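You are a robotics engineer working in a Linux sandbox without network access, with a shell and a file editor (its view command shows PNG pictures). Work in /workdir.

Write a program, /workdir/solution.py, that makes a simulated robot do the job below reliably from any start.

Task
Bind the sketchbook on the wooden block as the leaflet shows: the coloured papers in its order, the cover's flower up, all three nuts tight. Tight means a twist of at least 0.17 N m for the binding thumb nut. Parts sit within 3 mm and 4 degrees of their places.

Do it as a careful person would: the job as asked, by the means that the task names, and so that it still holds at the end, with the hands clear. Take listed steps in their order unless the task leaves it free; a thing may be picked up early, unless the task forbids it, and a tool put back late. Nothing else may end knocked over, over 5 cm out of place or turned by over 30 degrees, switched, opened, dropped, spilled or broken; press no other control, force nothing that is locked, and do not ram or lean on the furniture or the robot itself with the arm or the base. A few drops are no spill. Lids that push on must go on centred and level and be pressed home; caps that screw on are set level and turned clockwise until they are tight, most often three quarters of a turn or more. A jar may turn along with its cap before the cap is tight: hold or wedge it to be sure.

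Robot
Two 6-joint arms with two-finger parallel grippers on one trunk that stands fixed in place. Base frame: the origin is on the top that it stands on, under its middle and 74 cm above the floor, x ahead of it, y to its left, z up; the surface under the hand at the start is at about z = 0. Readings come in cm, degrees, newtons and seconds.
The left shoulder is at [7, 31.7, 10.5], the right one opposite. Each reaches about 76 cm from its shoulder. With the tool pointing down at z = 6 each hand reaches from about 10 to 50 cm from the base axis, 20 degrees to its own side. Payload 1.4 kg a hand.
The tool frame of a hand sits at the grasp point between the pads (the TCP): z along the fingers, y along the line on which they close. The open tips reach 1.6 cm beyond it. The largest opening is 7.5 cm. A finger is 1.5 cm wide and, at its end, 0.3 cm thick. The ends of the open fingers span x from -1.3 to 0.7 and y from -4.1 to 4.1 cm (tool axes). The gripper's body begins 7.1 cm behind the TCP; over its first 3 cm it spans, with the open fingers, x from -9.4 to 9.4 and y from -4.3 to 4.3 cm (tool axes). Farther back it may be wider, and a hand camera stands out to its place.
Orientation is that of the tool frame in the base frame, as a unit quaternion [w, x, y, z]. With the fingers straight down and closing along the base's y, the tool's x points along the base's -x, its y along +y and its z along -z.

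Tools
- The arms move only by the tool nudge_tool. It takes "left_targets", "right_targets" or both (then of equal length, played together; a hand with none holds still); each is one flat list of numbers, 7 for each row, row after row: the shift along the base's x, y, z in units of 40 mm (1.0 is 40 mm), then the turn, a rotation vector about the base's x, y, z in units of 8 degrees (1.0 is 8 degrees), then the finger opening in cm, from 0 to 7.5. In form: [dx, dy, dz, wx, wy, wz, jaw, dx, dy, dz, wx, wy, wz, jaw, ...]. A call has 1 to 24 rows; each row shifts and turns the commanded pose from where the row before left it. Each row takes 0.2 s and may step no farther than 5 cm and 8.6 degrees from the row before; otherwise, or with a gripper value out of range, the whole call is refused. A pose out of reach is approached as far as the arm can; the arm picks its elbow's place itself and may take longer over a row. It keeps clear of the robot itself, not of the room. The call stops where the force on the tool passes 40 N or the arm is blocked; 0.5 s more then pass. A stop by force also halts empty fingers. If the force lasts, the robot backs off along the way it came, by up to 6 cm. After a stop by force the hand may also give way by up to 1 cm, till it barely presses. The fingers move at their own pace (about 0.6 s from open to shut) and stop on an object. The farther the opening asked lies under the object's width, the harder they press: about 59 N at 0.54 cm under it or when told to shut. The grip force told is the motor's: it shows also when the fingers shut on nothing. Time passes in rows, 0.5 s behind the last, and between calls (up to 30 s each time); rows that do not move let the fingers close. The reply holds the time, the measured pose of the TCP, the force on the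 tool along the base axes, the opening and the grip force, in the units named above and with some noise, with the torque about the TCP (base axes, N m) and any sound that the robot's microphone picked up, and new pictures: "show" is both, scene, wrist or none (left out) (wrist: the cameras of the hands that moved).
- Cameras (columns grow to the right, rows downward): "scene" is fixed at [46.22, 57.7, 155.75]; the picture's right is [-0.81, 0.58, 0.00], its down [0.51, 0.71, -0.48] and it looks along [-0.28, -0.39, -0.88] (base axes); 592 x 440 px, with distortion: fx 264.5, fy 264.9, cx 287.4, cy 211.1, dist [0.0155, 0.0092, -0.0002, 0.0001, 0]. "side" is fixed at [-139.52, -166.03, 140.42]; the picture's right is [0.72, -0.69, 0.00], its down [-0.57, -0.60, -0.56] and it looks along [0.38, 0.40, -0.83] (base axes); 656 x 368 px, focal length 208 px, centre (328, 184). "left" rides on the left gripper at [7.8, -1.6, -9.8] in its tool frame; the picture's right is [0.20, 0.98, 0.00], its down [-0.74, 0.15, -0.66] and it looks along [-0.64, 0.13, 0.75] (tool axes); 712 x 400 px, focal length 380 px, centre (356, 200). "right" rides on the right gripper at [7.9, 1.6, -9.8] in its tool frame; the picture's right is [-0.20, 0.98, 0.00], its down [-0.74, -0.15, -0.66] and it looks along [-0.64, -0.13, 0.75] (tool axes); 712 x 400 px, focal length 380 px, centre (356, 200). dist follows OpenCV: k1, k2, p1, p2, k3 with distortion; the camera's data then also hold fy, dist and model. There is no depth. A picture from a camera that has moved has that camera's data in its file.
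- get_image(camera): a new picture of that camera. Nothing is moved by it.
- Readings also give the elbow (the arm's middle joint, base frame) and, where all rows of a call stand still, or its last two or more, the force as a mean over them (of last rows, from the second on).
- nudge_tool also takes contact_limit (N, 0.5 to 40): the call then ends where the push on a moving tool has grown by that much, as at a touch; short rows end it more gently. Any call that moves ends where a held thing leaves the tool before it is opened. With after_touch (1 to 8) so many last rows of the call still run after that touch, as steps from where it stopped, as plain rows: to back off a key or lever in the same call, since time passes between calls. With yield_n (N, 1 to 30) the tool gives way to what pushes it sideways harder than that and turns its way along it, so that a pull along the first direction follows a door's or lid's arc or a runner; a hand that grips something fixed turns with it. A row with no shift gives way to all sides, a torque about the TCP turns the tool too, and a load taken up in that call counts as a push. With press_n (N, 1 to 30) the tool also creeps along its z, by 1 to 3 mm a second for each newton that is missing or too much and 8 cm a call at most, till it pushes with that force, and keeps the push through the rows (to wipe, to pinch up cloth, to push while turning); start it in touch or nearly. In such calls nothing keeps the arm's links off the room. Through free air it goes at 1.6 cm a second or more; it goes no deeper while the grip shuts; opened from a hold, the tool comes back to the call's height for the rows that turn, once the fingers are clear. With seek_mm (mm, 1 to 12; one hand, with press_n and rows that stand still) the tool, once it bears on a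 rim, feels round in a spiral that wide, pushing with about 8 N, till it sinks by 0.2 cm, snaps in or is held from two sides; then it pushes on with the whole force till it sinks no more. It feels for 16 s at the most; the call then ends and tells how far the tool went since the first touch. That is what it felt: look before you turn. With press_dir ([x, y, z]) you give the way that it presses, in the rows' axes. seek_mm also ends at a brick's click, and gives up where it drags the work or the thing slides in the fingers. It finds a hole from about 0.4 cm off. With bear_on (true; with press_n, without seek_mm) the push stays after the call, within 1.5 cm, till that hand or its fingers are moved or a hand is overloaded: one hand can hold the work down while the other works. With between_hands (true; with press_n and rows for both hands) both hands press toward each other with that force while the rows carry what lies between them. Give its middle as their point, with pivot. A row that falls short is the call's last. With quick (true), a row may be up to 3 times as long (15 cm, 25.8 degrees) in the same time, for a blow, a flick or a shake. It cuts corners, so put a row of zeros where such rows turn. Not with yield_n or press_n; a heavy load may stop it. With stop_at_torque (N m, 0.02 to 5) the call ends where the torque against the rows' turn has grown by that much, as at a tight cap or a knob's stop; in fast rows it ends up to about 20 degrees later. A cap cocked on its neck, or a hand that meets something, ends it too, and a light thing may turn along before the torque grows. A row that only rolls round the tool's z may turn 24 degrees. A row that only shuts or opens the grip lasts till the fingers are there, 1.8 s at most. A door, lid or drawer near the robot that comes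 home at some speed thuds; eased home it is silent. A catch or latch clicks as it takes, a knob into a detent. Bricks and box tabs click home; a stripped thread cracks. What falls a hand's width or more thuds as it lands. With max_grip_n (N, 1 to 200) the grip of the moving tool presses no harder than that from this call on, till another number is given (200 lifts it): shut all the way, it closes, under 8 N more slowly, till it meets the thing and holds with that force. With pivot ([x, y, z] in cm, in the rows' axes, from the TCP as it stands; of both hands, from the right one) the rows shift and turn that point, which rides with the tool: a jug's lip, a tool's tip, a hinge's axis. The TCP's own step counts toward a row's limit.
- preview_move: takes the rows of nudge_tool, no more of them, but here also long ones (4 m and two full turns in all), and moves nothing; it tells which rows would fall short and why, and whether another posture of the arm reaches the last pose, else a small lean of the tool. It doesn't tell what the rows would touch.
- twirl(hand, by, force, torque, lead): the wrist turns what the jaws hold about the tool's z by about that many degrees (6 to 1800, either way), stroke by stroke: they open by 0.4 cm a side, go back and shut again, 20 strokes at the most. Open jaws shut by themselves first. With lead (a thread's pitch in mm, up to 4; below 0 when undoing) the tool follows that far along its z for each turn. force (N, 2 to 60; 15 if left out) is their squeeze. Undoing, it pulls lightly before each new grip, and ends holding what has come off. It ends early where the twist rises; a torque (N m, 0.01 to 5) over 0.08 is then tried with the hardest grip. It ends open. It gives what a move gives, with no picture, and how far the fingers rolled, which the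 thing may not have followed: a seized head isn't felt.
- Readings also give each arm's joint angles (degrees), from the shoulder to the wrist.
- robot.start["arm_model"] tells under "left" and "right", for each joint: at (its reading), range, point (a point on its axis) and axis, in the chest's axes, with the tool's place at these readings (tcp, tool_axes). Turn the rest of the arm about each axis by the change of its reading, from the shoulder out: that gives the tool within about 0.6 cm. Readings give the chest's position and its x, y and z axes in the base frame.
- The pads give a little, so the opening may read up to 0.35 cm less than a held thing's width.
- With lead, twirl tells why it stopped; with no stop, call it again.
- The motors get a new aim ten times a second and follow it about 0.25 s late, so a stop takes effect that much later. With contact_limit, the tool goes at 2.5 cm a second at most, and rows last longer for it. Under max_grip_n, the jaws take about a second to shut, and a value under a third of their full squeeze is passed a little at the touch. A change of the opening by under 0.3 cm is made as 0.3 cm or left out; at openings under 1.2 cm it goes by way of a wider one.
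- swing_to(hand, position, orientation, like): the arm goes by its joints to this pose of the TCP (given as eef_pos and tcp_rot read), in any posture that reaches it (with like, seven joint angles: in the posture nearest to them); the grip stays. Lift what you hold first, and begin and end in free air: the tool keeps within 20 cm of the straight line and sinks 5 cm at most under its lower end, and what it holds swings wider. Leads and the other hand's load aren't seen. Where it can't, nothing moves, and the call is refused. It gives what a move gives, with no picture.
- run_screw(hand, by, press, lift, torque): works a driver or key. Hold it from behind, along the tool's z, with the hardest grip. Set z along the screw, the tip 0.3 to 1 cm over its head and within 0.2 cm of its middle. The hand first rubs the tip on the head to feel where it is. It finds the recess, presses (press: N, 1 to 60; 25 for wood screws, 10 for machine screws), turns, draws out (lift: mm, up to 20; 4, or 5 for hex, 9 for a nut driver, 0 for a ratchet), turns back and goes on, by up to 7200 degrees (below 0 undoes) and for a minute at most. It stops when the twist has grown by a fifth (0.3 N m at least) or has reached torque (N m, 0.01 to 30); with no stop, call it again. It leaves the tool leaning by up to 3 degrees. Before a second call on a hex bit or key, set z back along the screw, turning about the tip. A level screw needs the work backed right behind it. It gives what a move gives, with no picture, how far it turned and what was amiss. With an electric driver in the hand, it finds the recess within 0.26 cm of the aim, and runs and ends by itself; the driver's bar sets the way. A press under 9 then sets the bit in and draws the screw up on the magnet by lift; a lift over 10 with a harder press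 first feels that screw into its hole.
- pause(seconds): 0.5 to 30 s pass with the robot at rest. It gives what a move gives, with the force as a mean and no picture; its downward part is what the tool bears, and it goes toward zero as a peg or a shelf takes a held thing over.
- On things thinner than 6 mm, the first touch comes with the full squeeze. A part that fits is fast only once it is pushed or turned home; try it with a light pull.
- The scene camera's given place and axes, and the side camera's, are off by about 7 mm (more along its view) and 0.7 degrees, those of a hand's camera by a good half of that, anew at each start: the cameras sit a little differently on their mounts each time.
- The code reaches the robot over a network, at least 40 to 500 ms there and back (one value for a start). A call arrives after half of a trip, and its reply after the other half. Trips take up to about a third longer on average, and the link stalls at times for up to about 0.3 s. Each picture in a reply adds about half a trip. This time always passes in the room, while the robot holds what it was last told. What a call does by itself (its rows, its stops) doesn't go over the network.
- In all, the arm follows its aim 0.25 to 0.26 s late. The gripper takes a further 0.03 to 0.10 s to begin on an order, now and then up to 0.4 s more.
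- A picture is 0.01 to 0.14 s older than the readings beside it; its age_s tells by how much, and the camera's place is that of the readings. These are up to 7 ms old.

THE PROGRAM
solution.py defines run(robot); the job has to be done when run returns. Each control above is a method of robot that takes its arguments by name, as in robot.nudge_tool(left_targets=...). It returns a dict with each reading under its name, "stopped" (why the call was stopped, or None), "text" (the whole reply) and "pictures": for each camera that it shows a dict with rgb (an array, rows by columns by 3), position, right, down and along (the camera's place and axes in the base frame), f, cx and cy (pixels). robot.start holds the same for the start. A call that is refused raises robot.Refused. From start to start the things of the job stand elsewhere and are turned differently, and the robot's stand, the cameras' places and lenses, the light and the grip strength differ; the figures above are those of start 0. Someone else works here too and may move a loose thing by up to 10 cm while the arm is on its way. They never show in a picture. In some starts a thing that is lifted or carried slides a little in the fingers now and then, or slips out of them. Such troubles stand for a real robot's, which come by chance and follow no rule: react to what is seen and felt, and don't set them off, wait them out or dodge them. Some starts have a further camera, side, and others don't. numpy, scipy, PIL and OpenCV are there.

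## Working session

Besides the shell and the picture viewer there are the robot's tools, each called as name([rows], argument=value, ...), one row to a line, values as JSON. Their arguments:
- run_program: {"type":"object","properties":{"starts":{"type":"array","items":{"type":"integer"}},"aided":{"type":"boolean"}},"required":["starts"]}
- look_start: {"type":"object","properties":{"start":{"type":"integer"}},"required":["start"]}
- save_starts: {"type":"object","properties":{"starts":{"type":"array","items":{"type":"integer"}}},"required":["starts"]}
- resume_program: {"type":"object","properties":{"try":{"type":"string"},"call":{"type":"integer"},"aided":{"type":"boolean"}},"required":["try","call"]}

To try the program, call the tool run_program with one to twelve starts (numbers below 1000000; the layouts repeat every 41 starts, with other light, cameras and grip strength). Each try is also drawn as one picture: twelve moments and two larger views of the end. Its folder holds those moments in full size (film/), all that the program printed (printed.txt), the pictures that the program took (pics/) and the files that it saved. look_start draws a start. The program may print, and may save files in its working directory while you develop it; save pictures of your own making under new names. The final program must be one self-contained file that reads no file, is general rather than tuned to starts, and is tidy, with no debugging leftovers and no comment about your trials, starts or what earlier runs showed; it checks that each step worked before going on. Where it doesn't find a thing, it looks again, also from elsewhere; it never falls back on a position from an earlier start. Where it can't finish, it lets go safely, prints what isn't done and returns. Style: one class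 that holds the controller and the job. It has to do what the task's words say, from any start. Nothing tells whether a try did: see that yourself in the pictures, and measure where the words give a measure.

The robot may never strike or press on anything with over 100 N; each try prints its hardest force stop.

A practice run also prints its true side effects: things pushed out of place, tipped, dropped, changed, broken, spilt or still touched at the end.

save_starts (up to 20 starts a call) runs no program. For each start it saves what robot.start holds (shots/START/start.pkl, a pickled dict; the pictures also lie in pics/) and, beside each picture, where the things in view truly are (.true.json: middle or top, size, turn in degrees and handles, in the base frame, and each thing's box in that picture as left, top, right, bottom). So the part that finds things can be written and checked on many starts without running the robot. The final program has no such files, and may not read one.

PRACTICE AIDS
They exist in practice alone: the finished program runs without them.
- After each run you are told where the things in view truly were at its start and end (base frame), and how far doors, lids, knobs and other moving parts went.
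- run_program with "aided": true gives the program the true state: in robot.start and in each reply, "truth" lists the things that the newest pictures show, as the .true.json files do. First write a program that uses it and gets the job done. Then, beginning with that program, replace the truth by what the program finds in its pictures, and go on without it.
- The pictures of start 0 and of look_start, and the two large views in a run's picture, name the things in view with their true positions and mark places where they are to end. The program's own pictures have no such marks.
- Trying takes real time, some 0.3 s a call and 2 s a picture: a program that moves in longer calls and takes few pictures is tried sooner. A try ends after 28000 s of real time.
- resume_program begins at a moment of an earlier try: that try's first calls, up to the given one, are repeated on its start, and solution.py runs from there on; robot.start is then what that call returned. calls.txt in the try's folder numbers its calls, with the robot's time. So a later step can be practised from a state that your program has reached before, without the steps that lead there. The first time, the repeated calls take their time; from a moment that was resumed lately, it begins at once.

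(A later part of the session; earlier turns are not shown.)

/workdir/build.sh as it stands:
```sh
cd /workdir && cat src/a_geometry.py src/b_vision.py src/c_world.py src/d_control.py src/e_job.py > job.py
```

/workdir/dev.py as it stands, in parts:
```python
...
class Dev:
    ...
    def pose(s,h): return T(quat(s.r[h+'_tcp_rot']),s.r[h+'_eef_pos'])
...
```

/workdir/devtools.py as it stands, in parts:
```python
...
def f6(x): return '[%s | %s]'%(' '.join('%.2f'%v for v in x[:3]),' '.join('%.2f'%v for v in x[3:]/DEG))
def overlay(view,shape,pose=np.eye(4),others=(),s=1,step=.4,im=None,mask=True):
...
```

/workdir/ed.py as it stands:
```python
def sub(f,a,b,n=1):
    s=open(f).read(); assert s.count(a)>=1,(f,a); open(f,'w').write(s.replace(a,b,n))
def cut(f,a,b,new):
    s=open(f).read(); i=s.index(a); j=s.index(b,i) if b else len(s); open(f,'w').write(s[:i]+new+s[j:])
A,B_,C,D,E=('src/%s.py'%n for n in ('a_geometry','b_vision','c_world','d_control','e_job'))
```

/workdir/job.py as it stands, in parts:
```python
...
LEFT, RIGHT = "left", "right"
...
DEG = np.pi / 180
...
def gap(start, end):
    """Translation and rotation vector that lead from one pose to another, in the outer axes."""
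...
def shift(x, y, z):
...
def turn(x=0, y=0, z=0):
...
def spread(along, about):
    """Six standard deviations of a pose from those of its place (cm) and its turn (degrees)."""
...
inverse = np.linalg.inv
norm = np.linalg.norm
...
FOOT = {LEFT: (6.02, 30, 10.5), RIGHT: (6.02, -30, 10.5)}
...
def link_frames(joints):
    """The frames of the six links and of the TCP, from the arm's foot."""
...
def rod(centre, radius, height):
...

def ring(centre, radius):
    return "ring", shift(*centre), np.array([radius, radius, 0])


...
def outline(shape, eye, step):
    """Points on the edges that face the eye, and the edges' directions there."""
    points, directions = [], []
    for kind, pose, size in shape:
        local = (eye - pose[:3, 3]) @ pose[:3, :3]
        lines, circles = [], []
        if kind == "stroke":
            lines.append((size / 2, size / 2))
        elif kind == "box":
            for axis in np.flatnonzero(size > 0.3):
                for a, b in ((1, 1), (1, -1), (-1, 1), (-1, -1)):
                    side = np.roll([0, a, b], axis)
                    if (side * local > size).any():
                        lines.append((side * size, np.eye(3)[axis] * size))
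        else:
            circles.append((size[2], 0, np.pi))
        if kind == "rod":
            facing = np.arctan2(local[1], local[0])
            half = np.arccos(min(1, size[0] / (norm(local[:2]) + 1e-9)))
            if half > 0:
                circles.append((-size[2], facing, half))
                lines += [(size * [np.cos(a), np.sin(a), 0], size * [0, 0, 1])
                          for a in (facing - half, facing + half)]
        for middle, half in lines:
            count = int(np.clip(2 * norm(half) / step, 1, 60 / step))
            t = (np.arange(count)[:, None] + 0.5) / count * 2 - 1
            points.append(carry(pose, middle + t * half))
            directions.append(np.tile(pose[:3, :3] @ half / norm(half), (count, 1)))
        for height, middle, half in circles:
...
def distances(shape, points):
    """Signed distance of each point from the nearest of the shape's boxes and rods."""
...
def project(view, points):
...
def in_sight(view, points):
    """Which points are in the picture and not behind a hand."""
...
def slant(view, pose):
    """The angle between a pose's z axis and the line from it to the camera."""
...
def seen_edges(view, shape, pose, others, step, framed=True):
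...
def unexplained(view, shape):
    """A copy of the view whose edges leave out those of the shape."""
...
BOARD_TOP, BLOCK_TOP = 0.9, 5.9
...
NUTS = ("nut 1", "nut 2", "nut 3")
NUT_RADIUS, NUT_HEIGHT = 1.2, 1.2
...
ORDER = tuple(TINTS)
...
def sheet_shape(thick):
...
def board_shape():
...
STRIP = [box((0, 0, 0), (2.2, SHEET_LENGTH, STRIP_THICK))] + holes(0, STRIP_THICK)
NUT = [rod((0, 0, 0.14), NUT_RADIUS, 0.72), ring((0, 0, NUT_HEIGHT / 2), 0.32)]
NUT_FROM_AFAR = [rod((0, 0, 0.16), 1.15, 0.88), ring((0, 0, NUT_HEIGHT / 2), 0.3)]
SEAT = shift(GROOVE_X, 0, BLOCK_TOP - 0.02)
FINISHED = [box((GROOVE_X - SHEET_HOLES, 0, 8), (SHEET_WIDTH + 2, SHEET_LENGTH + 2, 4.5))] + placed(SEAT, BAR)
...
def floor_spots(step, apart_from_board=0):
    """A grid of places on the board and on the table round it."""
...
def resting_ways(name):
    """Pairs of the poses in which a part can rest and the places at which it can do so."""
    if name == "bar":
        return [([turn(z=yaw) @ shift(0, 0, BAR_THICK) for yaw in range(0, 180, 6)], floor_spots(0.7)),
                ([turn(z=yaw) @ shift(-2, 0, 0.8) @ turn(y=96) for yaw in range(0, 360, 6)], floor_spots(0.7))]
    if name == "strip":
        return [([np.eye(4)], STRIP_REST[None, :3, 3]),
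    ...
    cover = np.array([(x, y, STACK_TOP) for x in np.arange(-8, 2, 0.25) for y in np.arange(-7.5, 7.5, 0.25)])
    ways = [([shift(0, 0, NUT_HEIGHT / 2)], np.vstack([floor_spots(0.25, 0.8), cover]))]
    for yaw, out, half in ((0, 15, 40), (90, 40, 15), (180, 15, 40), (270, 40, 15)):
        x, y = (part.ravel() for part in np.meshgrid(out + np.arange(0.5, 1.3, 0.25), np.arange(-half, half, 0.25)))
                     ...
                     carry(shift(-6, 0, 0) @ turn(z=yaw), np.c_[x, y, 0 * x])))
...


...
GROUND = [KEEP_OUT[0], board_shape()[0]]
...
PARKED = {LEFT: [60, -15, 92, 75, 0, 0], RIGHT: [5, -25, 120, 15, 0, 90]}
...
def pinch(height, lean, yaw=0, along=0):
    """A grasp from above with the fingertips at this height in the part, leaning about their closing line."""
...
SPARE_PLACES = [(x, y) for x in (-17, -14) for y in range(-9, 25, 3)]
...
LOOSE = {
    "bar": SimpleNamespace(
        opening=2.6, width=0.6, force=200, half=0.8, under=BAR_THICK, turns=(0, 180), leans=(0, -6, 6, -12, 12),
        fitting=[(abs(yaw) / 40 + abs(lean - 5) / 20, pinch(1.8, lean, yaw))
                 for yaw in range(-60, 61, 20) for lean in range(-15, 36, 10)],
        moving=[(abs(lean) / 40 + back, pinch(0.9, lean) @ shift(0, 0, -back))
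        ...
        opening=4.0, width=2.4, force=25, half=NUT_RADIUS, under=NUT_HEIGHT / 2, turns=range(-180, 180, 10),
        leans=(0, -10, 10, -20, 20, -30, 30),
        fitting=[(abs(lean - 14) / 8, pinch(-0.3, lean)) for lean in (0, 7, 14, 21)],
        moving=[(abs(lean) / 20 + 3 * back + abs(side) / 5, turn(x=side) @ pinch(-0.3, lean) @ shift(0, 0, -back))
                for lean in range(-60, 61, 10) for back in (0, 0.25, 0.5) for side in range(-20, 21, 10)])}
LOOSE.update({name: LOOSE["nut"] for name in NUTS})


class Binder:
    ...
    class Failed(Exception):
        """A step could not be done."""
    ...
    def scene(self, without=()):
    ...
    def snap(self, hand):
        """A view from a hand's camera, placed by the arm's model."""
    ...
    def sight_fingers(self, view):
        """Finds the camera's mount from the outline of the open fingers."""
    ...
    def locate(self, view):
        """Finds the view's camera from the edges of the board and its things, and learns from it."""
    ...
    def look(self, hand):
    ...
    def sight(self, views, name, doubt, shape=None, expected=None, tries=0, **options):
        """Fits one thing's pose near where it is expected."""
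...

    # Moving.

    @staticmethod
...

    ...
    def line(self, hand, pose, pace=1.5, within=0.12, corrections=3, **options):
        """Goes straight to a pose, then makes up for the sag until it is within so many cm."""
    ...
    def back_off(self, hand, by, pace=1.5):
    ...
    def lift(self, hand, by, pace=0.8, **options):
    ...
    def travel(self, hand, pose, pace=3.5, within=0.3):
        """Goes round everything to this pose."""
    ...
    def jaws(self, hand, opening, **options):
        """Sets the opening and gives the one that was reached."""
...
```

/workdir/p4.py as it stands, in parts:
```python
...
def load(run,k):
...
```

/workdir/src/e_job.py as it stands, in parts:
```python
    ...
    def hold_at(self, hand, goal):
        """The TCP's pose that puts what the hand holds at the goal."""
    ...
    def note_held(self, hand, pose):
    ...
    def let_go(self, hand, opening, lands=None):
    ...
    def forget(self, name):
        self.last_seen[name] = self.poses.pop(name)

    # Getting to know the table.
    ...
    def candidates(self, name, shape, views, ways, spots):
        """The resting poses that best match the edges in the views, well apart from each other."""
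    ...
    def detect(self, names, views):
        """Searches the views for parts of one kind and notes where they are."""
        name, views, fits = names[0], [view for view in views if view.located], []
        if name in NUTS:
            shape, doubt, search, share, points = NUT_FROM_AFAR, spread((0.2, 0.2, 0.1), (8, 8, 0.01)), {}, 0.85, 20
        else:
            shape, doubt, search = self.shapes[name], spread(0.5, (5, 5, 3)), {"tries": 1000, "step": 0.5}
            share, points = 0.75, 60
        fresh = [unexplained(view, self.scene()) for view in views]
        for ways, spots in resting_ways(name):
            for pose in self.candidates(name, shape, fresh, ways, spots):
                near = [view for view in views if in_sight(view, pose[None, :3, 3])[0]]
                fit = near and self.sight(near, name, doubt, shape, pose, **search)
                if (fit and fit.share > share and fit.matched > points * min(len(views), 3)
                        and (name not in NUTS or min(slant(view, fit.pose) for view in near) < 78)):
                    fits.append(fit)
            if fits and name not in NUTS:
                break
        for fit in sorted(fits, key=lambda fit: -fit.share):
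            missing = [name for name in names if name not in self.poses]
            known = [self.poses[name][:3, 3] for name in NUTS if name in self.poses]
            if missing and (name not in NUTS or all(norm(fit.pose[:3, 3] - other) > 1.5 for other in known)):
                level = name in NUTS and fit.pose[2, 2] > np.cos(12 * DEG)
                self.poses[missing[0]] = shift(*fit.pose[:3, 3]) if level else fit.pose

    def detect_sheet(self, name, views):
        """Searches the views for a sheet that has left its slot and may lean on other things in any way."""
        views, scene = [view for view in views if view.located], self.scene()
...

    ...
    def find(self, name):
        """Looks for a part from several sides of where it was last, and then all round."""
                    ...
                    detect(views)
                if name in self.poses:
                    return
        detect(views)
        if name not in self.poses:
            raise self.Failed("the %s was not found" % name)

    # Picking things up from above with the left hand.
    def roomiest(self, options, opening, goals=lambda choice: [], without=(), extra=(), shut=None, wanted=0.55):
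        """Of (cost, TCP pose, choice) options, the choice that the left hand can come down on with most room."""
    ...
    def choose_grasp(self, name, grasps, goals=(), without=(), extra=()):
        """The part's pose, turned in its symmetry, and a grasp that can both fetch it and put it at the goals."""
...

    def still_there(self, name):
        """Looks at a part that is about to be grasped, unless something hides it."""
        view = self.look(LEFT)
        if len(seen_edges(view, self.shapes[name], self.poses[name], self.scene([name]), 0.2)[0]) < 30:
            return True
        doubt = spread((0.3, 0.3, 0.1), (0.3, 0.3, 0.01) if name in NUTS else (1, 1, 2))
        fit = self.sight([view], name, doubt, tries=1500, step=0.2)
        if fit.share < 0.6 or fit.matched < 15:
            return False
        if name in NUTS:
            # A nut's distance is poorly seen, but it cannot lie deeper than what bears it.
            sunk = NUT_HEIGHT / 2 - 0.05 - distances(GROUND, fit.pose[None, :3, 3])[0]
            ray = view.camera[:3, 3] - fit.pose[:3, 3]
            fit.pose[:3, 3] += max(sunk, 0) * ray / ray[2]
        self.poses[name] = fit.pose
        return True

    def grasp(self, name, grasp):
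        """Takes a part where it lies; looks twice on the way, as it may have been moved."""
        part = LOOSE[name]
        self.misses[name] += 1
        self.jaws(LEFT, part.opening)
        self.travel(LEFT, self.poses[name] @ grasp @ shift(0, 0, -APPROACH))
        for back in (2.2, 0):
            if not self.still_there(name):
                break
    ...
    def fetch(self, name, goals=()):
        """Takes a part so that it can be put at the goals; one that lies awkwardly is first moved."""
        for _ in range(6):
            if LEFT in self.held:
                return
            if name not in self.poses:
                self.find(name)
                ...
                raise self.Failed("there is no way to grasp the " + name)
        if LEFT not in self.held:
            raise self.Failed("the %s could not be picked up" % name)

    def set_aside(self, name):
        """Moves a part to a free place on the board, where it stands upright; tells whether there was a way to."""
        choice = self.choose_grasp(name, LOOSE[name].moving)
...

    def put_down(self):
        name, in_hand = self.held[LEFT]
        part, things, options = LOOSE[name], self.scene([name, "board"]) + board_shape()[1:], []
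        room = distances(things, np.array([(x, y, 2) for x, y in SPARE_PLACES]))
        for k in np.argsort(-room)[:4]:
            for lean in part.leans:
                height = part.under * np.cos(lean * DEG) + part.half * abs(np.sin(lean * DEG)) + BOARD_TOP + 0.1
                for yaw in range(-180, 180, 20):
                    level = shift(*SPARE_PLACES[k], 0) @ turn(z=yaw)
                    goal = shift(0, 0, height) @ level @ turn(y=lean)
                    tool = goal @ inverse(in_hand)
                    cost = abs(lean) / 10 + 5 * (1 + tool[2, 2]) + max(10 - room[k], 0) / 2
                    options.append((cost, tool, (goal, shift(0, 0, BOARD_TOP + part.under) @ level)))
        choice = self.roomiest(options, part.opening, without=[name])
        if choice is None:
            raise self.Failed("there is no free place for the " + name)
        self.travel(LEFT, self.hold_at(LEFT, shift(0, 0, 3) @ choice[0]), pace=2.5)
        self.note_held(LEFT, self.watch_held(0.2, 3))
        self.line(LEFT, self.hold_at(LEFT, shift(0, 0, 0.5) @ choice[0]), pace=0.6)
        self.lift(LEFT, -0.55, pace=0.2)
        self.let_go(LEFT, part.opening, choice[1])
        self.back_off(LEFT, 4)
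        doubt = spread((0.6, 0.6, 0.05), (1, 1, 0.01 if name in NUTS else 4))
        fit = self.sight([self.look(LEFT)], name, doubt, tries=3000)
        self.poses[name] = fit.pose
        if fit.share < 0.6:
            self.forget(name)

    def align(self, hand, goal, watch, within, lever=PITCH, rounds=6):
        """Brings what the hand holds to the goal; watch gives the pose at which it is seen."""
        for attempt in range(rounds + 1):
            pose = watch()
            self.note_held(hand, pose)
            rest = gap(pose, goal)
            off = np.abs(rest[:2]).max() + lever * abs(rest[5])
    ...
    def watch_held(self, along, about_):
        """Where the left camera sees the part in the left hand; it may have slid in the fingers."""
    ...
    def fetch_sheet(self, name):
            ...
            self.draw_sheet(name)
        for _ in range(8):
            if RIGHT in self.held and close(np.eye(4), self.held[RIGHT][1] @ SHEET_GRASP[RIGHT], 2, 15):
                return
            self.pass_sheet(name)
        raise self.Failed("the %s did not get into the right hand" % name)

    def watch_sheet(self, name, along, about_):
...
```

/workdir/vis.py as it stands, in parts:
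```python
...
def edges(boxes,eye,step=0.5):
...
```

View /workdir/m1.png

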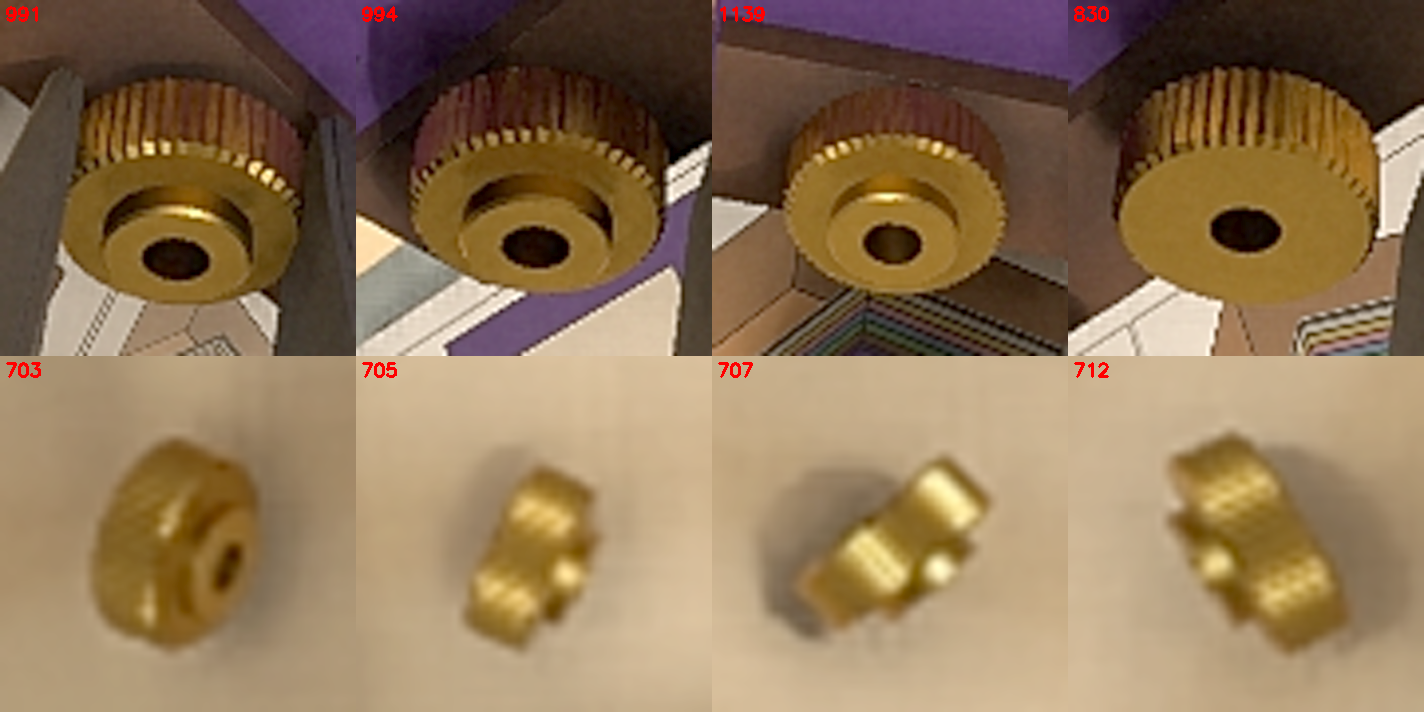

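View /workdir/m.png

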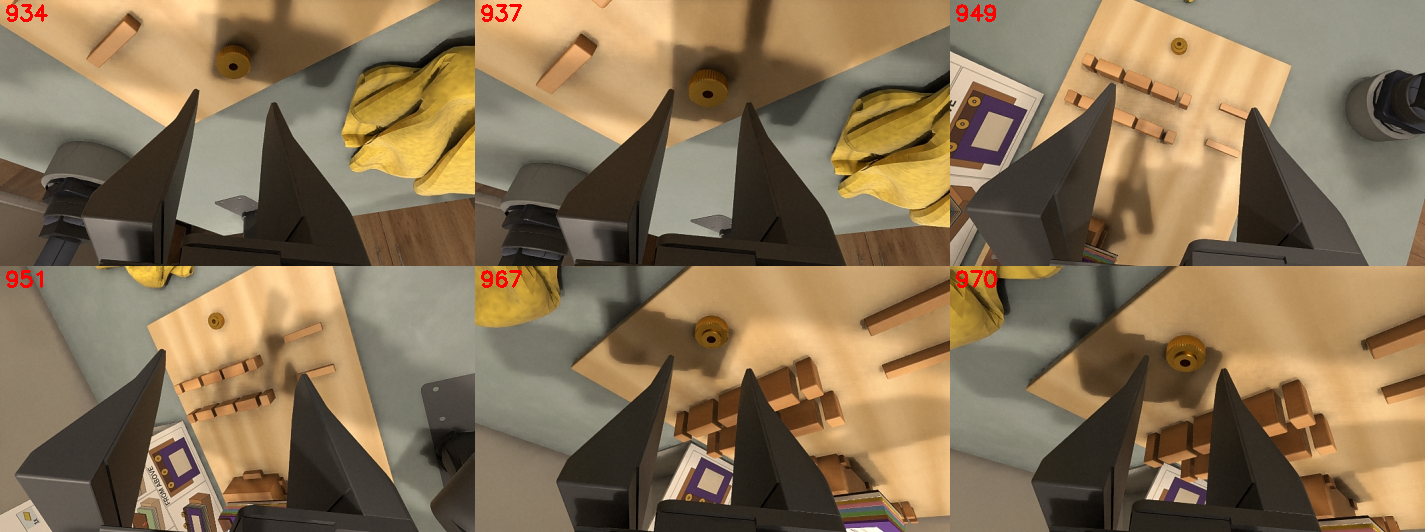

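```bash
cd /workdir && python3 - <<'E'
from ed import *
sub(B_,'''def ring(centre, radius):''','''def hub(centre, radius, height):
    """A short rod under a wider one, which hides it from above."""
    return "hub", shift(*centre), np.array([radius, radius, height / 2])


def ring(centre, radius):''')
sub(B_,'''        lines, circles = [], []
        if kind == "stroke":''','''        lines, circles, near_end = [], [], np.copysign(size[2], local[2])
        if kind == "hub" and local[2] > 0.35 * norm(local):
            continue
        if kind == "stroke":''')
sub(B_,'''            circles.append((size[2], 0, np.pi))
        if kind == "rod":''','''            circles.append((near_end, 0, np.pi))
        if kind in ("rod", "hub") and size[2]:''')
sub(B_,"circles.append((-size[2], facing, half))","circles.append((-near_end, facing, half))")
sub(C,'''NUT = [rod((0, 0, 0.14), NUT_RADIUS, 0.72), ring((0, 0, NUT_HEIGHT / 2), 0.32)]
NUT_FROM_AFAR = [rod((0, 0, 0.16), 1.15, 0.88), ring((0, 0, NUT_HEIGHT / 2), 0.3)]
''','''COLLAR = [hub((0, 0, -0.44), 0.68, 0.28), hub((0, 0, -NUT_HEIGHT / 2), 0.32, 0)]
NUT = [rod((0, 0, 0.14), NUT_RADIUS, 0.72), ring((0, 0, NUT_HEIGHT / 2), 0.32)] + COLLAR
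NUT_FROM_AFAR = [rod((0, 0, 0.16), 1.15, 0.88), ring((0, 0, NUT_HEIGHT / 2), 0.3)] + COLLAR
''')
E
sh build.sh
cat > rp.py <<'E'
from devtools import *
import json,sys,os,time
class Fk(Fake):
    class Refused(Exception): pass
    def preview_move(s,**k): return {'text':''}
class Replay(Binder):
    def pic(s,n):
        f=glob.glob('runs/%s/pics/%03d_*.png'%(s.run,n))[0]; d=json.load(open(f[:-3]+'json')); d['rgb']=cv2.imread(f)[:,:,::-1].copy(); return d
    def see(s,n,w=7.49,quiet=False):
        s.state['left_width']=w; s.robot.pic=s.pic(n); v=s.snap(LEFT)
        if len(s.mounts[LEFT])<4 and w>7: s.sight_fingers(v)
        c=v.camera; f=s.locate(v); v.n=n
        if not quiet: print(n,'%.2f %d'%(f.share,f.matched),v.located,f6(gap(c,v.camera)))
        s.at(LEFT,v.joints); return v
    def at(s,hand,j):
        T=link_frames(np.array(j,float))[6]; x,y,z,w=Rotation.from_matrix(T[:3,:3]).as_quat()
        s.state[hand+'_eef_pos']=T[:3,3]+FOOT[hand]; s.state[hand+'_tcp_rot']=[w,x,y,z]
    @classmethod
    def make(c,run):
        f='rp_%s.pkl'%run; s=c(Fk({'left_width':7.49,'right_width':1})); s.run=run
        if os.path.exists(f):
            shapes=s.shapes; s.__dict__.update(pickle.load(open(f,'rb'))); s.shapes=shapes; return s
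        s.at(RIGHT,PARKED[RIGHT]); s.opening[RIGHT]=1
        ns=sorted(int(os.path.basename(p).split('_')[0]) for p in glob.glob('runs/%s/pics/*_left.png'%run))
        V=[s.see(n,quiet=True) for n in ns if n][:12] if 0 else [s.see(n,quiet=True) for n in [k for k in ns if k][:12]]
        s.detect(NUTS,V); s.model[RIGHT][:2]=s.model[LEFT][:2]-[0,60]; s.poses['bar']=SEAT
        pickle.dump({k:v for k,v in vars(s).items() if k!='robot'},open(f,'wb')); return s
    def stacked(s,k,strip=False):
        for n in ORDER[:k]: s.poses.pop(n,None)
        top=BLOCK_TOP+sum(map(thickness,ORDER[:k]))
        s.poses['stack']=shift(-2.1,0,(BLOCK_TOP+top)/2); s.shapes['stack']=sheet_shape(top-BLOCK_TOP)
        if strip: s.poses['strip']=shift(2.7,0,9.75)
def tile(s,v,name,pose,shape=None,r=40,step=.12):
    im=overlay(v,shape or s.shapes[name],pose,s.scene([name]),s=4,step=step,mask=False); c=(project(v,pose[None,:3,3])[0]*4).astype(int); r*=4
    im=cv2.copyMakeBorder(im,r,r,r,r,0); return cv2.resize(im[c[1]:c[1]+2*r,c[0]:c[0]+2*r],(280,280))
def sheet(ims,cols=5,f='m.png'):
    ims=ims+[ims[0]*0]*(-len(ims)%cols); cv2.imwrite(f,np.vstack([np.hstack(ims[i:i+cols]) for i in range(0,len(ims),cols)]))
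E
for r in 146 147 149; do python3 -c "
from rp import *
s=Replay.make('035_start$r'); print([(n,s.poses[n][:3,3]) for n in NUTS if n in s.poses], s.model[LEFT][:3])" & done; wait
```

```text
[('nut 1', array([-15.95,  21.68,   1.54])), ('nut 2', array([-10.74,  -9.09,   1.52])), ('nut 3', array([-18.13,   5.71,   1.45]))] [-35.8   -3.91  10.57]
[('nut 1', array([-3.7, 13.6,  1.5])), ('nut 2', array([-10.93,   5.62,   1.51]))] [-29.77  -4.42  10.66]
[('nut 1', array([-15.92,   0.6 ,   1.5 ])), ('nut 2', array([ -9.71, -35.89,   1.49])), ('nut 3', array([-15.32,  -6.68,   1.48]))] [-29.9   -8.66  10.49]
```

```bash
cd /workdir && cat > q10.py <<'E'
from rp import *
import re
def score(f): return f.matched*(2.5-1.5/max(f.share,.1))
def both(s,v,name,pose):
    D=spread((0.3,0.3,0.1),(0.3,0.3,0.01))
    return [s.sight([v],name,D,None,pose@k,tries=1500,step=0.15) for k in (np.eye(4),turn(x=180))]
if __name__=='__main__':
  s=Replay.make('035_start146'); s.stacked(8,True); s.poses['nut 1']=shift(2.7,0,10.5); s.poses['nut 2']=shift(2.7,5.2,10.5); s.poses.pop('nut 3'); ims=[]
  for n,p in ((934,(-9.71,-35.89)),(937,(-9.71,-35.89))):
    v=s.see(n,4); F=both(s,v,'nut 3',shift(*p,1.5)); print([('%.2f %d %.0f'%(f.share,f.matched,score(f)),f.pose[:3,3]) for f in F]); ims+=[tile(s,v,'nut 3',f.pose) for f in F]
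  V=[s.see(n) for n in (949,951)]; s.detect(['nut 3'],V); P=s.poses['nut 3']; print(P[:3])
  F=[s.sight(V,'nut 3',spread((0.2, 0.2, 0.1), (8, 8, 0.01)),NUT_FROM_AFAR,P@k) for k in (np.eye(4),turn(x=180))]; print([('%.2f %d %.0f'%(f.share,f.matched,score(f)),f.pose[:3,3]) for f in F]); ims+=[tile(s,V[0],'nut 3',f.pose,NUT_FROM_AFAR,20,.25) for f in F]
  for n in (967,970):
    v=s.see(n,4); F=both(s,v,'nut 3',P); print([('%.2f %d %.0f'%(f.share,f.matched,score(f)),f.pose[:3,3]) for f in F]); ims+=[tile(s,v,'nut 3',f.pose) for f in F]
  sheet(ims)
E
python3 q10.py
```

```text
934 0.94 101 True [0.32 0.18 0.21 | 0.11 -0.09 0.04]
[('0.98 92 89', array([ -9.63, -35.92,   1.55])), ('0.61 83 2', array([ -9.68, -35.96,   1.74]))]
937 0.97 93 True [0.03 -0.06 -0.09 | -0.03 0.02 -0.06]
[('0.99 93 92', array([ -9.62, -35.91,   1.57])), ('0.61 83 2', array([ -9.65, -35.94,   1.8 ]))]
949 0.96 492 True [-0.21 0.05 -0.04 | -0.18 -0.10 -0.07]
951 0.95 624 True [-0.10 -0.08 0.11 | -0.15 0.00 0.22]
[[  1.     0.     0.    -4.25]
 [  0.     1.     0.   -35.76]
 [  0.     0.     1.     1.35]]
[('0.93 110 98', array([ -4.24, -35.77,   1.31])), ('0.98 169 164', array([ -4.2 , -35.81,   1.47]))]
967 0.91 628 True [-0.11 -0.15 -0.14 | 0.00 0.10 -0.24]
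[('0.85 80 59', array([ -4.19, -35.74,   1.21])), ('0.99 135 132', array([ -4.15, -35.69,   1.41]))]
970 0.89 465 True [0.19 0.11 0.05 | -0.12 -0.05 0.27]
[('0.87 82 64', array([ -4.21, -35.74,   1.24])), ('0.95 130 119', array([ -4.17, -35.71,   1.46]))]
```

View /workdir/m.png

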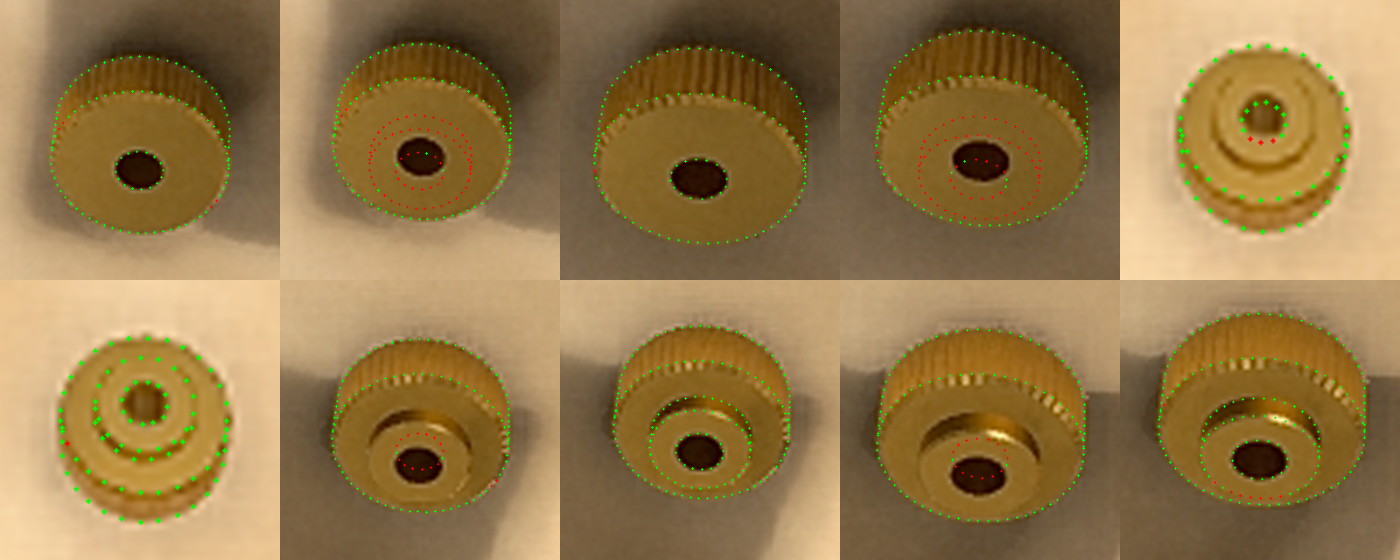

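```bash
cd /workdir && python3 - <<'E'
from ed import *
sub(C,'''    ways = [([shift(0, 0, NUT_HEIGHT / 2)], np.vstack([floor_spots(0.25, 0.8), cover]))]
''','''    spots = np.vstack([floor_spots(0.25, 0.8), cover])
    ways = [([shift(0, 0, NUT_HEIGHT / 2)], spots),
            ([turn(z=yaw) @ shift(0, 0, NUT_RADIUS) @ turn(y=90) for yaw in range(0, 180, 15)], spots[::2])]
''')
sub(C,'''        leans=(0, -10, 10, -20, 20, -30, 30),
''','''        leans=[side * lean for lean in (0, 10, 20, 30, 45, 90, 100, 165, 180) for side in (-1, 1)],
''')
sub(C,'''                for lean in range(-60, 61, 10) for back in (0, 0.25, 0.5) for side in range(-20, 21, 10)])}
''','''                for lean in range(-60, 61, 10) for back in (0, 0.25, 0.5) for side in range(-20, 21, 10)]
        + [(4 + max(42 - abs(lean), 0) / 5 + 3 * back, turn(x=180) @ pinch(-0.3, lean) @ shift(0, 0, -back))
           for lean in range(-42, 43, 7) for back in (0.25, 0.5)])}
''')
sub(D,'''    # Moving.
''','''    def sight_nut(self, views, name, along, tilt, shape=None, expected=None, **options):
        """Fits a resting nut both ways up, and gives the fit that explains more of the edges."""
        fits = []
        for over in (0, 180):
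            pose = (self.poses[name] if expected is None else expected) @ turn(x=over)
            into = np.kron(np.eye(2), pose[:3, :3].T)
            doubt = np.diag(spread(along, (tilt, tilt, 0.01 + 8 * norm(pose[:2, 2]))) ** 2)
            fits.append(self.sight(views, name, into @ doubt @ into.T, shape, pose, **options))
        return max(fits, key=lambda fit: fit.matched * (2.5 - 1.5 / max(fit.share, 0.1)))

    # Moving.
''')
sub(E,'''        self.last_seen[name] = self.poses.pop(name)
''','''        if name in self.poses:
            self.last_seen[name] = self.poses.pop(name)
''')
cut(E,'''        if name in NUTS:
            shape, doubt, search, share, points''','''    def detect_sheet''','''        if name in NUTS:
            shape, share, points = NUT_FROM_AFAR, 0.85, 20
            fit_near = partial(self.sight_nut, along=(0.2, 0.2, 0.1), tilt=8)
        else:
            shape, share, points = self.shapes[name], 0.75, 60
            fit_near = partial(self.sight, doubt=spread(0.5, (5, 5, 3)), tries=1000, step=0.5)
        fresh = [unexplained(view, self.scene()) for view in views]
        for ways, spots in resting_ways(name):
            for pose in self.candidates(name, shape, fresh, ways, spots):
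                near = [view for view in views if in_sight(view, pose[None, :3, 3])[0]]
                fit = near and fit_near(near, name, shape=shape, expected=pose)
                if (fit and fit.share > share and fit.matched > points * min(len(views), 3)
                        and (name not in NUTS or max(abs(slant(view, fit.pose) - 90) for view in near) > 12)):
                    fits.append(fit)
            if fits and name not in NUTS:
                break
        for fit in sorted(fits, key=lambda fit: -fit.share):
            missing = [name for name in names if name not in self.poses]
            known = [self.poses[name][:3, 3] for name in NUTS if name in self.poses]
            if missing and (name not in NUTS or all(norm(fit.pose[:3, 3] - other) > 1.5 for other in known)):
                level = shift(*fit.pose[:3, 3]) @ turn(x=0 if fit.pose[2, 2] > 0 else 180)
                self.poses[missing[0]] = level if name in NUTS and abs(fit.pose[2, 2]) > 0.978 else fit.pose

''')
cut(E,'''    def still_there(self, name):''','''    def grasp(self, name, grasp):''','''    def still_there(self, name):
        """Looks at a part that is about to be grasped, unless something hides it; tells if it lies as expected."""
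        view, expected = self.look(LEFT), self.poses[name]
        if len(seen_edges(view, self.shapes[name], expected, self.scene([name]), 0.2)[0]) < 30:
            return True
        if name in NUTS:
            fit = self.sight_nut([view], name, (0.3, 0.3, 0.1), 0.3, tries=1500, step=0.2)
            # A nut's distance is poorly seen, but it cannot lie deeper than what bears it.
            sunk = NUT_HEIGHT / 2 - 0.05 - distances(GROUND, fit.pose[None, :3, 3])[0]
            ray = view.camera[:3, 3] - fit.pose[:3, 3]
            fit.pose[:3, 3] += max(sunk, 0) * ray / ray[2]
        else:
            fit = self.sight([view], name, spread((0.3, 0.3, 0.1), (1, 1, 2)), tries=1500, step=0.2)
        if fit.share < 0.6 or fit.matched < 15:
            self.forget(name)
            return False
        self.poses[name] = fit.pose
        return fit.pose[:3, 2] @ expected[:3, 2] > 0

''')
sub(E,'''            self.jaws(LEFT, part.opening)
        self.forget(name)
        self.back_off(LEFT, 3)
''','''            self.jaws(LEFT, part.opening)
            self.forget(name)
        self.back_off(LEFT, 3)
''')
cut(E,'''        for _ in range(6):
            if LEFT in self.held:
                return
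''','''            if name not in self.poses:
                self.find(name)
            choice = self.choose_grasp(name, LOOSE[name].fitting, goals)''','''        for _ in range(8):
            if LEFT in self.held and self.held[LEFT][1][2, 2] < -0.7:
                return
            if LEFT in self.held:
                self.put_down()
''')
sub(E,'''        if LEFT not in self.held:
            raise self.Failed("the %s could not be picked up" % name)
''','''        raise self.Failed("the %s could not be picked up" % name)
''')
sub(E,'''"""Moves a part to a free place on the board, where it stands upright; tells whether there was a way to."""''','''"""Moves a part to a free place on the board; tells whether there was a way to."""''')
cut(E,'''    def put_down(self):''','''    def align(self''','''    def put_down(self):
        """Sets the part in the left hand on a free place, as nearly upright as the hand can lean."""
        def standing(lean):
            height = part.under * abs(np.cos(lean * DEG)) + part.half * abs(np.sin(lean * DEG))
            return shift(0, 0, BOARD_TOP + height) @ turn(y=lean)

        name, in_hand = self.held[LEFT]
        part, things, options = LOOSE[name], self.scene([name, "board"]) + board_shape()[1:], []
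        room = distances(things, np.array([(x, y, 2) for x, y in SPARE_PLACES]))
        for k, lean, yaw in product(np.argsort(-room)[:4], set(part.leans), range(-180, 180, 20)):
            place = shift(*SPARE_PLACES[k], 0) @ turn(z=yaw)
            goal = shift(0, 0, 0.1) @ place @ standing(lean)
            tool = goal @ inverse(in_hand)
            cost = abs(lean) / 10 + 5 * (1 + tool[2, 2]) + max(10 - room[k], 0) / 2
            if tool[2, 2] < -0.5:
                options.append((cost, tool, (goal, place @ standing(90 * int(lean / 80)))))
        choice = options and self.roomiest(options, part.opening, without=[name])
        if not choice:
            raise self.Failed("there is no free place for the " + name)
        self.travel(LEFT, self.hold_at(LEFT, shift(0, 0, 3) @ choice[0]), pace=2.5)
        self.note_held(LEFT, self.watch_held(0.2, 3))
        self.line(LEFT, self.hold_at(LEFT, shift(0, 0, 0.5) @ choice[0]), pace=0.6)
        self.lift(LEFT, -0.55, pace=0.2)
        self.let_go(LEFT, part.opening, choice[1])
        self.back_off(LEFT, 4)
        if name in NUTS:
            fit = self.sight_nut([self.look(LEFT)], name, (0.6, 0.6, 0.05), 1, tries=3000)
        else:
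            fit = self.sight([self.look(LEFT)], name, spread((0.6, 0.6, 0.05), (1, 1, 4)), tries=3000)
        self.poses[name] = fit.pose
        if fit.share < 0.6:
            self.forget(name)

''')
E
sh build.sh; sed -n '/def fetch(self/,/def shove/p' src/e_job.py; ls shots | tr '\n' ' '; ls *.py | tr '\n' ' '
cat > q11.py <<'E'
from rp import *
s=Replay.make('035_start149'); s.stacked(8,True); s.last_seen['nut 1']=s.poses.pop('nut 1')
V=[s.see(n) for n in (703,705,707,709,712)]
for k in (2,3,5):
    t=time.time(); s.detect(['nut 1'],V[:k]); print(k,time.time()-t,s.poses.get('nut 1',np.eye(4))[:3,2:].T); P=s.poses.pop('nut 1',None)
sheet([tile(s,v,'nut 1',P,NUT_FROM_AFAR,20,.25) for v in V])
s.poses['nut 1']=P; pickle.dump({k:v for k,v in vars(s).items() if k!='robot'},open('q11.pkl','wb'))
E
python3 q11.py
```

```text
    def fetch(self, name, goals=()):
        """Takes a part so that it can be put at the goals; one that lies awkwardly is first moved."""
        for _ in range(8):
            if LEFT in self.held and self.held[LEFT][1][2, 2] < -0.7:
                return
            if LEFT in self.held:
                self.put_down()
            if name not in self.poses:
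                self.find(name)
            choice = self.choose_grasp(name, LOOSE[name].fitting, goals)
            if choice and choice[0][2, 2] > 0.96:
                self.poses[name] = choice[0]
                self.grasp(name, choice[1])
            elif not self.set_aside(name):
                self.forget(name)
                raise self.Failed("there is no way to grasp the " + name)
        raise self.Failed("the %s could not be picked up" % name)

    def set_aside(self, name):
        """Moves a part to a free place on the board; tells whether there was a way to."""
        choice = self.choose_grasp(name, LOOSE[name].moving)
        if choice is None:
            return name in NUTS and self.shove(name)
        self.poses[name] = choice[0]
        if self.grasp(name, choice[1]):
            self.put_down()
        return True

    def shove(self, name):
0 1 10 11 12 13 14 15 16 17 18 19 2 20 21 22 23 24 25 26 27 28 29 3 30 31 32 33 34 35 36 37 38 39 4 40 41 42 43 5 6 7 8 9 aik.py armv.py c1.py dev.py devrun.py devtools.py e1.py e2.py e3.py e4.py e5.py e6.py e7.py e8.py e9.py ed.py f1.py f2.py f3.py f4.py f5.py f6.py f7.py feas.py feas2.py fitdim.py full_stub.py g1.py g10.py g11.py g12.py g2.py g3.py g4.py g5.py g6.py g7.py g8.py g9.py h0.py h1.py h10.py h11.py h2.py h2b.py h3.py h4.py h5.py h6.py h7.py h8.py h9.py h9b.py job.py k1.py k2.py k3.py k4.py k5.py k6.py k7.py kin.py lg.py m1.py m10.py m11.py m2.py m3.py m4.py m5.py m6.py m7.py m8.py m9.py mont.py moved.py n1.py n2.py n3.py oldjob.py p1.py p10.py p2.py p3.py p4.py p5.py p6.py p7.py p8.py p9.py pm.py q1.py q10.py q2.py q3.py q4.py q5.py q6.py q7.py q8.py q9.py rp.py s1.py solution.py st1.py summ.py summ2.py summ3.py t1.py t2.py t3.py t4.py t5.py t6.py t7.py t8.py t9.py vis.py zoom.py 703 0.95 238 True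 [0.05 0.02 0.17 | -0.01 -0.02 -0.00]
705 0.86 704 True [-0.05 -0.01 -0.06 | -0.01 -0.12 -0.08]
707 0.92 491 True [-0.16 -0.09 0.01 | 0.06 -0.01 0.29]
709 0.93 236 True [0.02 0.02 0.10 | -0.10 0.09 0.11]
712 0.89 577 True [0.03 -0.03 -0.00 | 0.15 0.06 -0.12]
2 2.587489604949951 [[0. 0. 1.]
 [0. 0. 0.]]
3 3.4199540615081787 [[  0.54   0.84   0.03]
 [-14.27  23.65   2.06]]
5 5.349061965942383 [[  0.54   0.84   0.04]
 [-14.27  23.65   2.03]]
```

View /workdir/m.png

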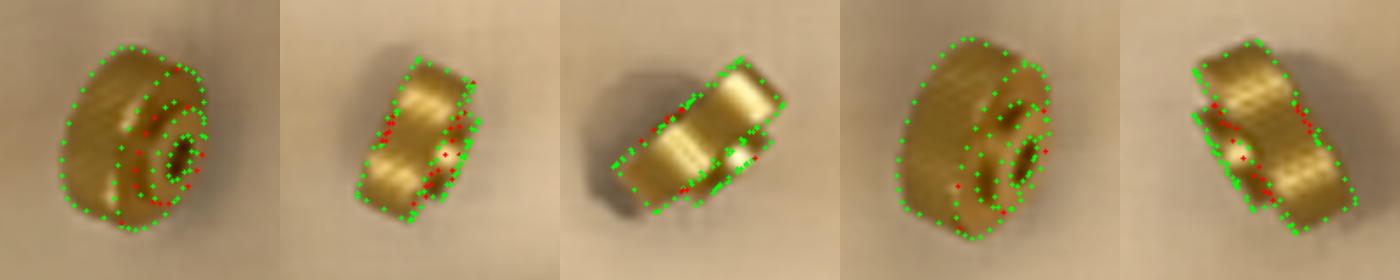

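```bash
cd /workdir && cat > q12.py <<'E'
from rp import *
class R(Replay):
    def sight_nut(s,views,name,*a,**k):
        f=super().sight_nut(views,name,*a,**k); s.F.append((f,len(views),max(abs(slant(v,f.pose)-90) for v in views))); return f
for run in sys.argv[1:]:
    s=R(Fk({'left_width':7.49,'right_width':1})); s.run=run; s.F=[]
    s.at(RIGHT,[0,25,73,82,0,0]); s.opening[RIGHT]=7.5
    ns=sorted(int(os.path.basename(p).split('_')[0]) for p in glob.glob('runs/%s/pics/*_left.png'%run))
    V=[s.see(n,quiet=True) for n in [k for k in ns if k][:12]]
    t=time.time(); s.detect(['bar'],V); s.detect(NUTS,V); out=[]; seen=[]
    for f,k,sl in sorted(s.F,key=lambda f:-f[0].share):
        if f.share>.72 and f.matched>20*min(k,3) and all(norm(f.pose[:3,3]-p)>1.5 for p in seen):
            seen.append(f.pose[:3,3]); out.append('%.2f/%d/%dv(%.0f %.0f %.1f t%.0f s%.0f)'%(f.share,f.matched,k,*f.pose[:3,3],np.degrees(np.arccos(f.pose[2,2])),sl))
    print(run[4:],'%.0fs'%(time.time()-t),[int(np.degrees(np.arccos(s.poses[n][2,2]))) for n in NUTS if n in s.poses],' '.join(out[:5]),flush=True)
E
(OMP_NUM_THREADS=1 python3 q12.py $(ls runs | grep '^031') > o1.txt &  OMP_NUM_THREADS=1 python3 q12.py $(ls runs | grep '^035') > o2.txt; wait); cat o1.txt o2.txt
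```

```text
start128 21s [0, 0, 0] 0.98/175/3v(-20 -32 1.5 t3 s70) 0.97/199/4v(-18 -6 1.5 t3 s61) 0.95/321/7v(3 13 1.5 t3 s75) 0.80/311/4v(13 13 1.2 t85 s13) 0.75/45/1v(2 -45 0.5 t7 s30)
start129 20s [29, 0] 0.96/224/4v(-22 5 0.8 t30 s58) 0.96/170/3v(-20 -31 1.5 t3 s74) 0.82/146/3v(10 19 0.8 t35 s30) 0.78/169/4v(10 -17 0.8 t33 s37) 0.77/46/1v(2 -45 0.6 t9 s28)
start130 21s [0, 0, 0] 0.98/271/5v(-11 -14 1.5 t2 s82) 0.98/210/4v(-15 -2 1.5 t2 s65) 0.95/231/5v(-25 9 0.6 t2 s80) 0.73/209/4v(10 -17 0.9 t147 s37) 0.73/201/4v(10 20 0.7 t147 s35)
start131 22s [0, 0] 0.97/380/7v(-7 14 1.5 t3 s83) 0.93/316/6v(-9 6 1.5 t3 s88) 0.79/254/4v(-22 -15 1.0 t49 s24) 0.78/203/4v(10 19 0.8 t144 s28)
start132 22s [0, 48, 0] 0.96/398/7v(-10 11 1.5 t4 s80) 0.96/197/4v(-22 8 1.0 t49 s40) 0.94/276/5v(-21 25 1.5 t3 s75) 0.75/65/1v(2 -45 0.7 t165 s22)
start133 21s [0, 0, 0] 0.97/114/2v(-20 -7 1.5 t3 s65) 0.97/199/4v(-15 -8 1.5 t3 s77) 0.95/278/5v(-14 24 1.6 t5 s70) 0.73/206/4v(10 20 0.8 t145 s28)
start134 23s [0, 0, 0] 0.98/231/4v(-11 -21 1.5 t2 s85) 0.98/274/5v(-19 2 1.5 t4 s71) 0.96/223/4v(-14 5 1.5 t4 s71) 0.87/190/4v(10 19 1.1 t146 s29) 0.74/210/4v(10 -17 0.8 t145 s36)
start135 23s [54, 0, 82] 0.95/273/5v(-22 15 1.1 t55 s39) 0.93/162/3v(-26 4 0.5 t1 s76) 0.92/162/4v(13 28 1.2 t82 s27) 0.92/344/7v(3 13 1.5 t5 s70) 0.89/137/4v(10 19 0.9 t34 s30)
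start136 23s [0, 0, 0] 0.97/228/4v(-18 29 1.5 t3 s82) 0.96/103/2v(-25 8 0.6 t2 s70) 0.96/161/3v(-11 -28 1.5 t7 s86) 0.77/263/4v(13 21 1.0 t93 s33)
start138 22s [0, 0, 0] 0.97/156/3v(-17 -2 1.5 t1 s67) 0.97/332/6v(-10 -4 1.5 t2 s82) 0.92/263/5v(-13 5 1.5 t3 s72) 0.78/68/1v(2 -45 0.7 t170 s23)
start139 23s [0, 0, 0] 0.99/339/6v(-15 15 1.6 t3 s88) 0.95/181/4v(-16 -4 1.5 t3 s70) 0.95/270/5v(-13 20 1.5 t5 s88) 0.77/205/4v(10 -14 1.1 t34 s35)
start140 22s [0, 0, 23] 0.98/142/3v(-19 -5 1.5 t4 s67) 0.97/229/4v(-12 -5 1.5 t4 s67) 0.94/225/4v(-22 13 0.9 t23 s54) 0.76/267/4v(13 21 1.0 t96 s30)
start141 23s [0, 0, 0] 1.00/294/5v(-12 5 1.5 t2 s82) 1.00/277/5v(-18 5 1.5 t2 s85) 0.97/287/5v(-9 0 1.5 t3 s72) 0.73/300/5v(13 21 1.0 t96 s30)
start142 20s [0, 0, 0] 0.99/292/5v(-12 32 1.6 t5 s66) 0.98/173/3v(-14 -16 1.5 t2 s71) 0.91/163/3v(-22 -12 0.6 t1 s66) 0.81/198/4v(10 18 1.0 t34 s28) 0.73/116/3v(13 24 1.4 t92 s31)
start143 20s [0, 25, 0] 0.99/154/3v(-25 -5 0.6 t1 s61) 0.98/234/4v(-22 21 0.8 t25 s59) 0.97/204/6v(8 6 1.5 t5 s67)
start144 37s [0, 0, 0] 0.98/205/4v(-13 -2 1.5 t3 s79) 0.97/223/4v(-14 9 1.5 t4 s87) 0.96/109/2v(-26 -1 0.5 t2 s69)
start145 19s [0, 0, 34] 0.99/175/3v(-13 -4 1.5 t3 s78) 0.98/154/3v(-25 1 0.6 t2 s75) 0.94/183/3v(11 20 1.1 t35 s27) 0.83/72/1v(2 -45 0.7 t177 s31) 0.73/203/4v(10 -17 0.8 t144 s34)
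start146 23s [0, 0, 0] 1.00/270/5v(-16 1 1.5 t4 s82) 0.99/104/3v(-10 -36 1.5 t4 s84) 0.99/205/4v(-15 -7 1.5 t4 s64) 0.76/267/4v(12 20 1.0 t95 s32)
start147 23s [0, 0] 0.98/275/5v(-4 14 1.5 t1 s83) 0.96/263/5v(-11 6 1.5 t5 s87) 0.85/289/5v(-22 8 1.1 t54 s36) 0.73/248/4v(13 21 1.3 t93 s33)
start148 23s [0, 0, 0] 0.95/288/6v(-10 6 1.5 t3 s88) 0.92/141/3v(-14 1 1.5 t4 s70) 0.91/244/5v(-20 6 1.5 t5 s86) 0.79/100/3v(13 -21 1.1 t79 s35)
start149 22s [0, 0, 0] 0.99/276/5v(-16 22 1.5 t5 s82) 0.97/287/5v(-11 -9 1.5 t3 s77) 0.95/251/5v(-18 6 1.4 t5 s88) 0.73/143/2v(13 3 1.3 t90 s4) 0.72/206/4v(10 -15 0.8 t145 s35)
start150 24s [0, 0, 0] 0.99/234/4v(-18 1 1.5 t3 s70) 0.98/291/5v(-16 -13 1.5 t3 s70) 0.96/208/4v(-10 -33 1.5 t3 s89) 0.81/210/4v(10 -14 1.1 t33 s38) 0.81/201/4v(10 -17 1.1 t34 s36)
start151 22s [0, 0, 0] 0.98/231/4v(-18 4 1.5 t1 s84) 0.93/216/4v(-20 26 1.5 t5 s86) 0.89/235/5v(-4 13 1.5 t5 s79)
start152 24s [0, 0, 0] 0.97/168/3v(-28 5 0.5 t2 s74) 0.96/264/5v(-13 11 1.5 t2 s81) 0.93/365/8v(0 12 1.5 t3 s75) 0.92/189/4v(10 19 0.9 t146 s28)
```

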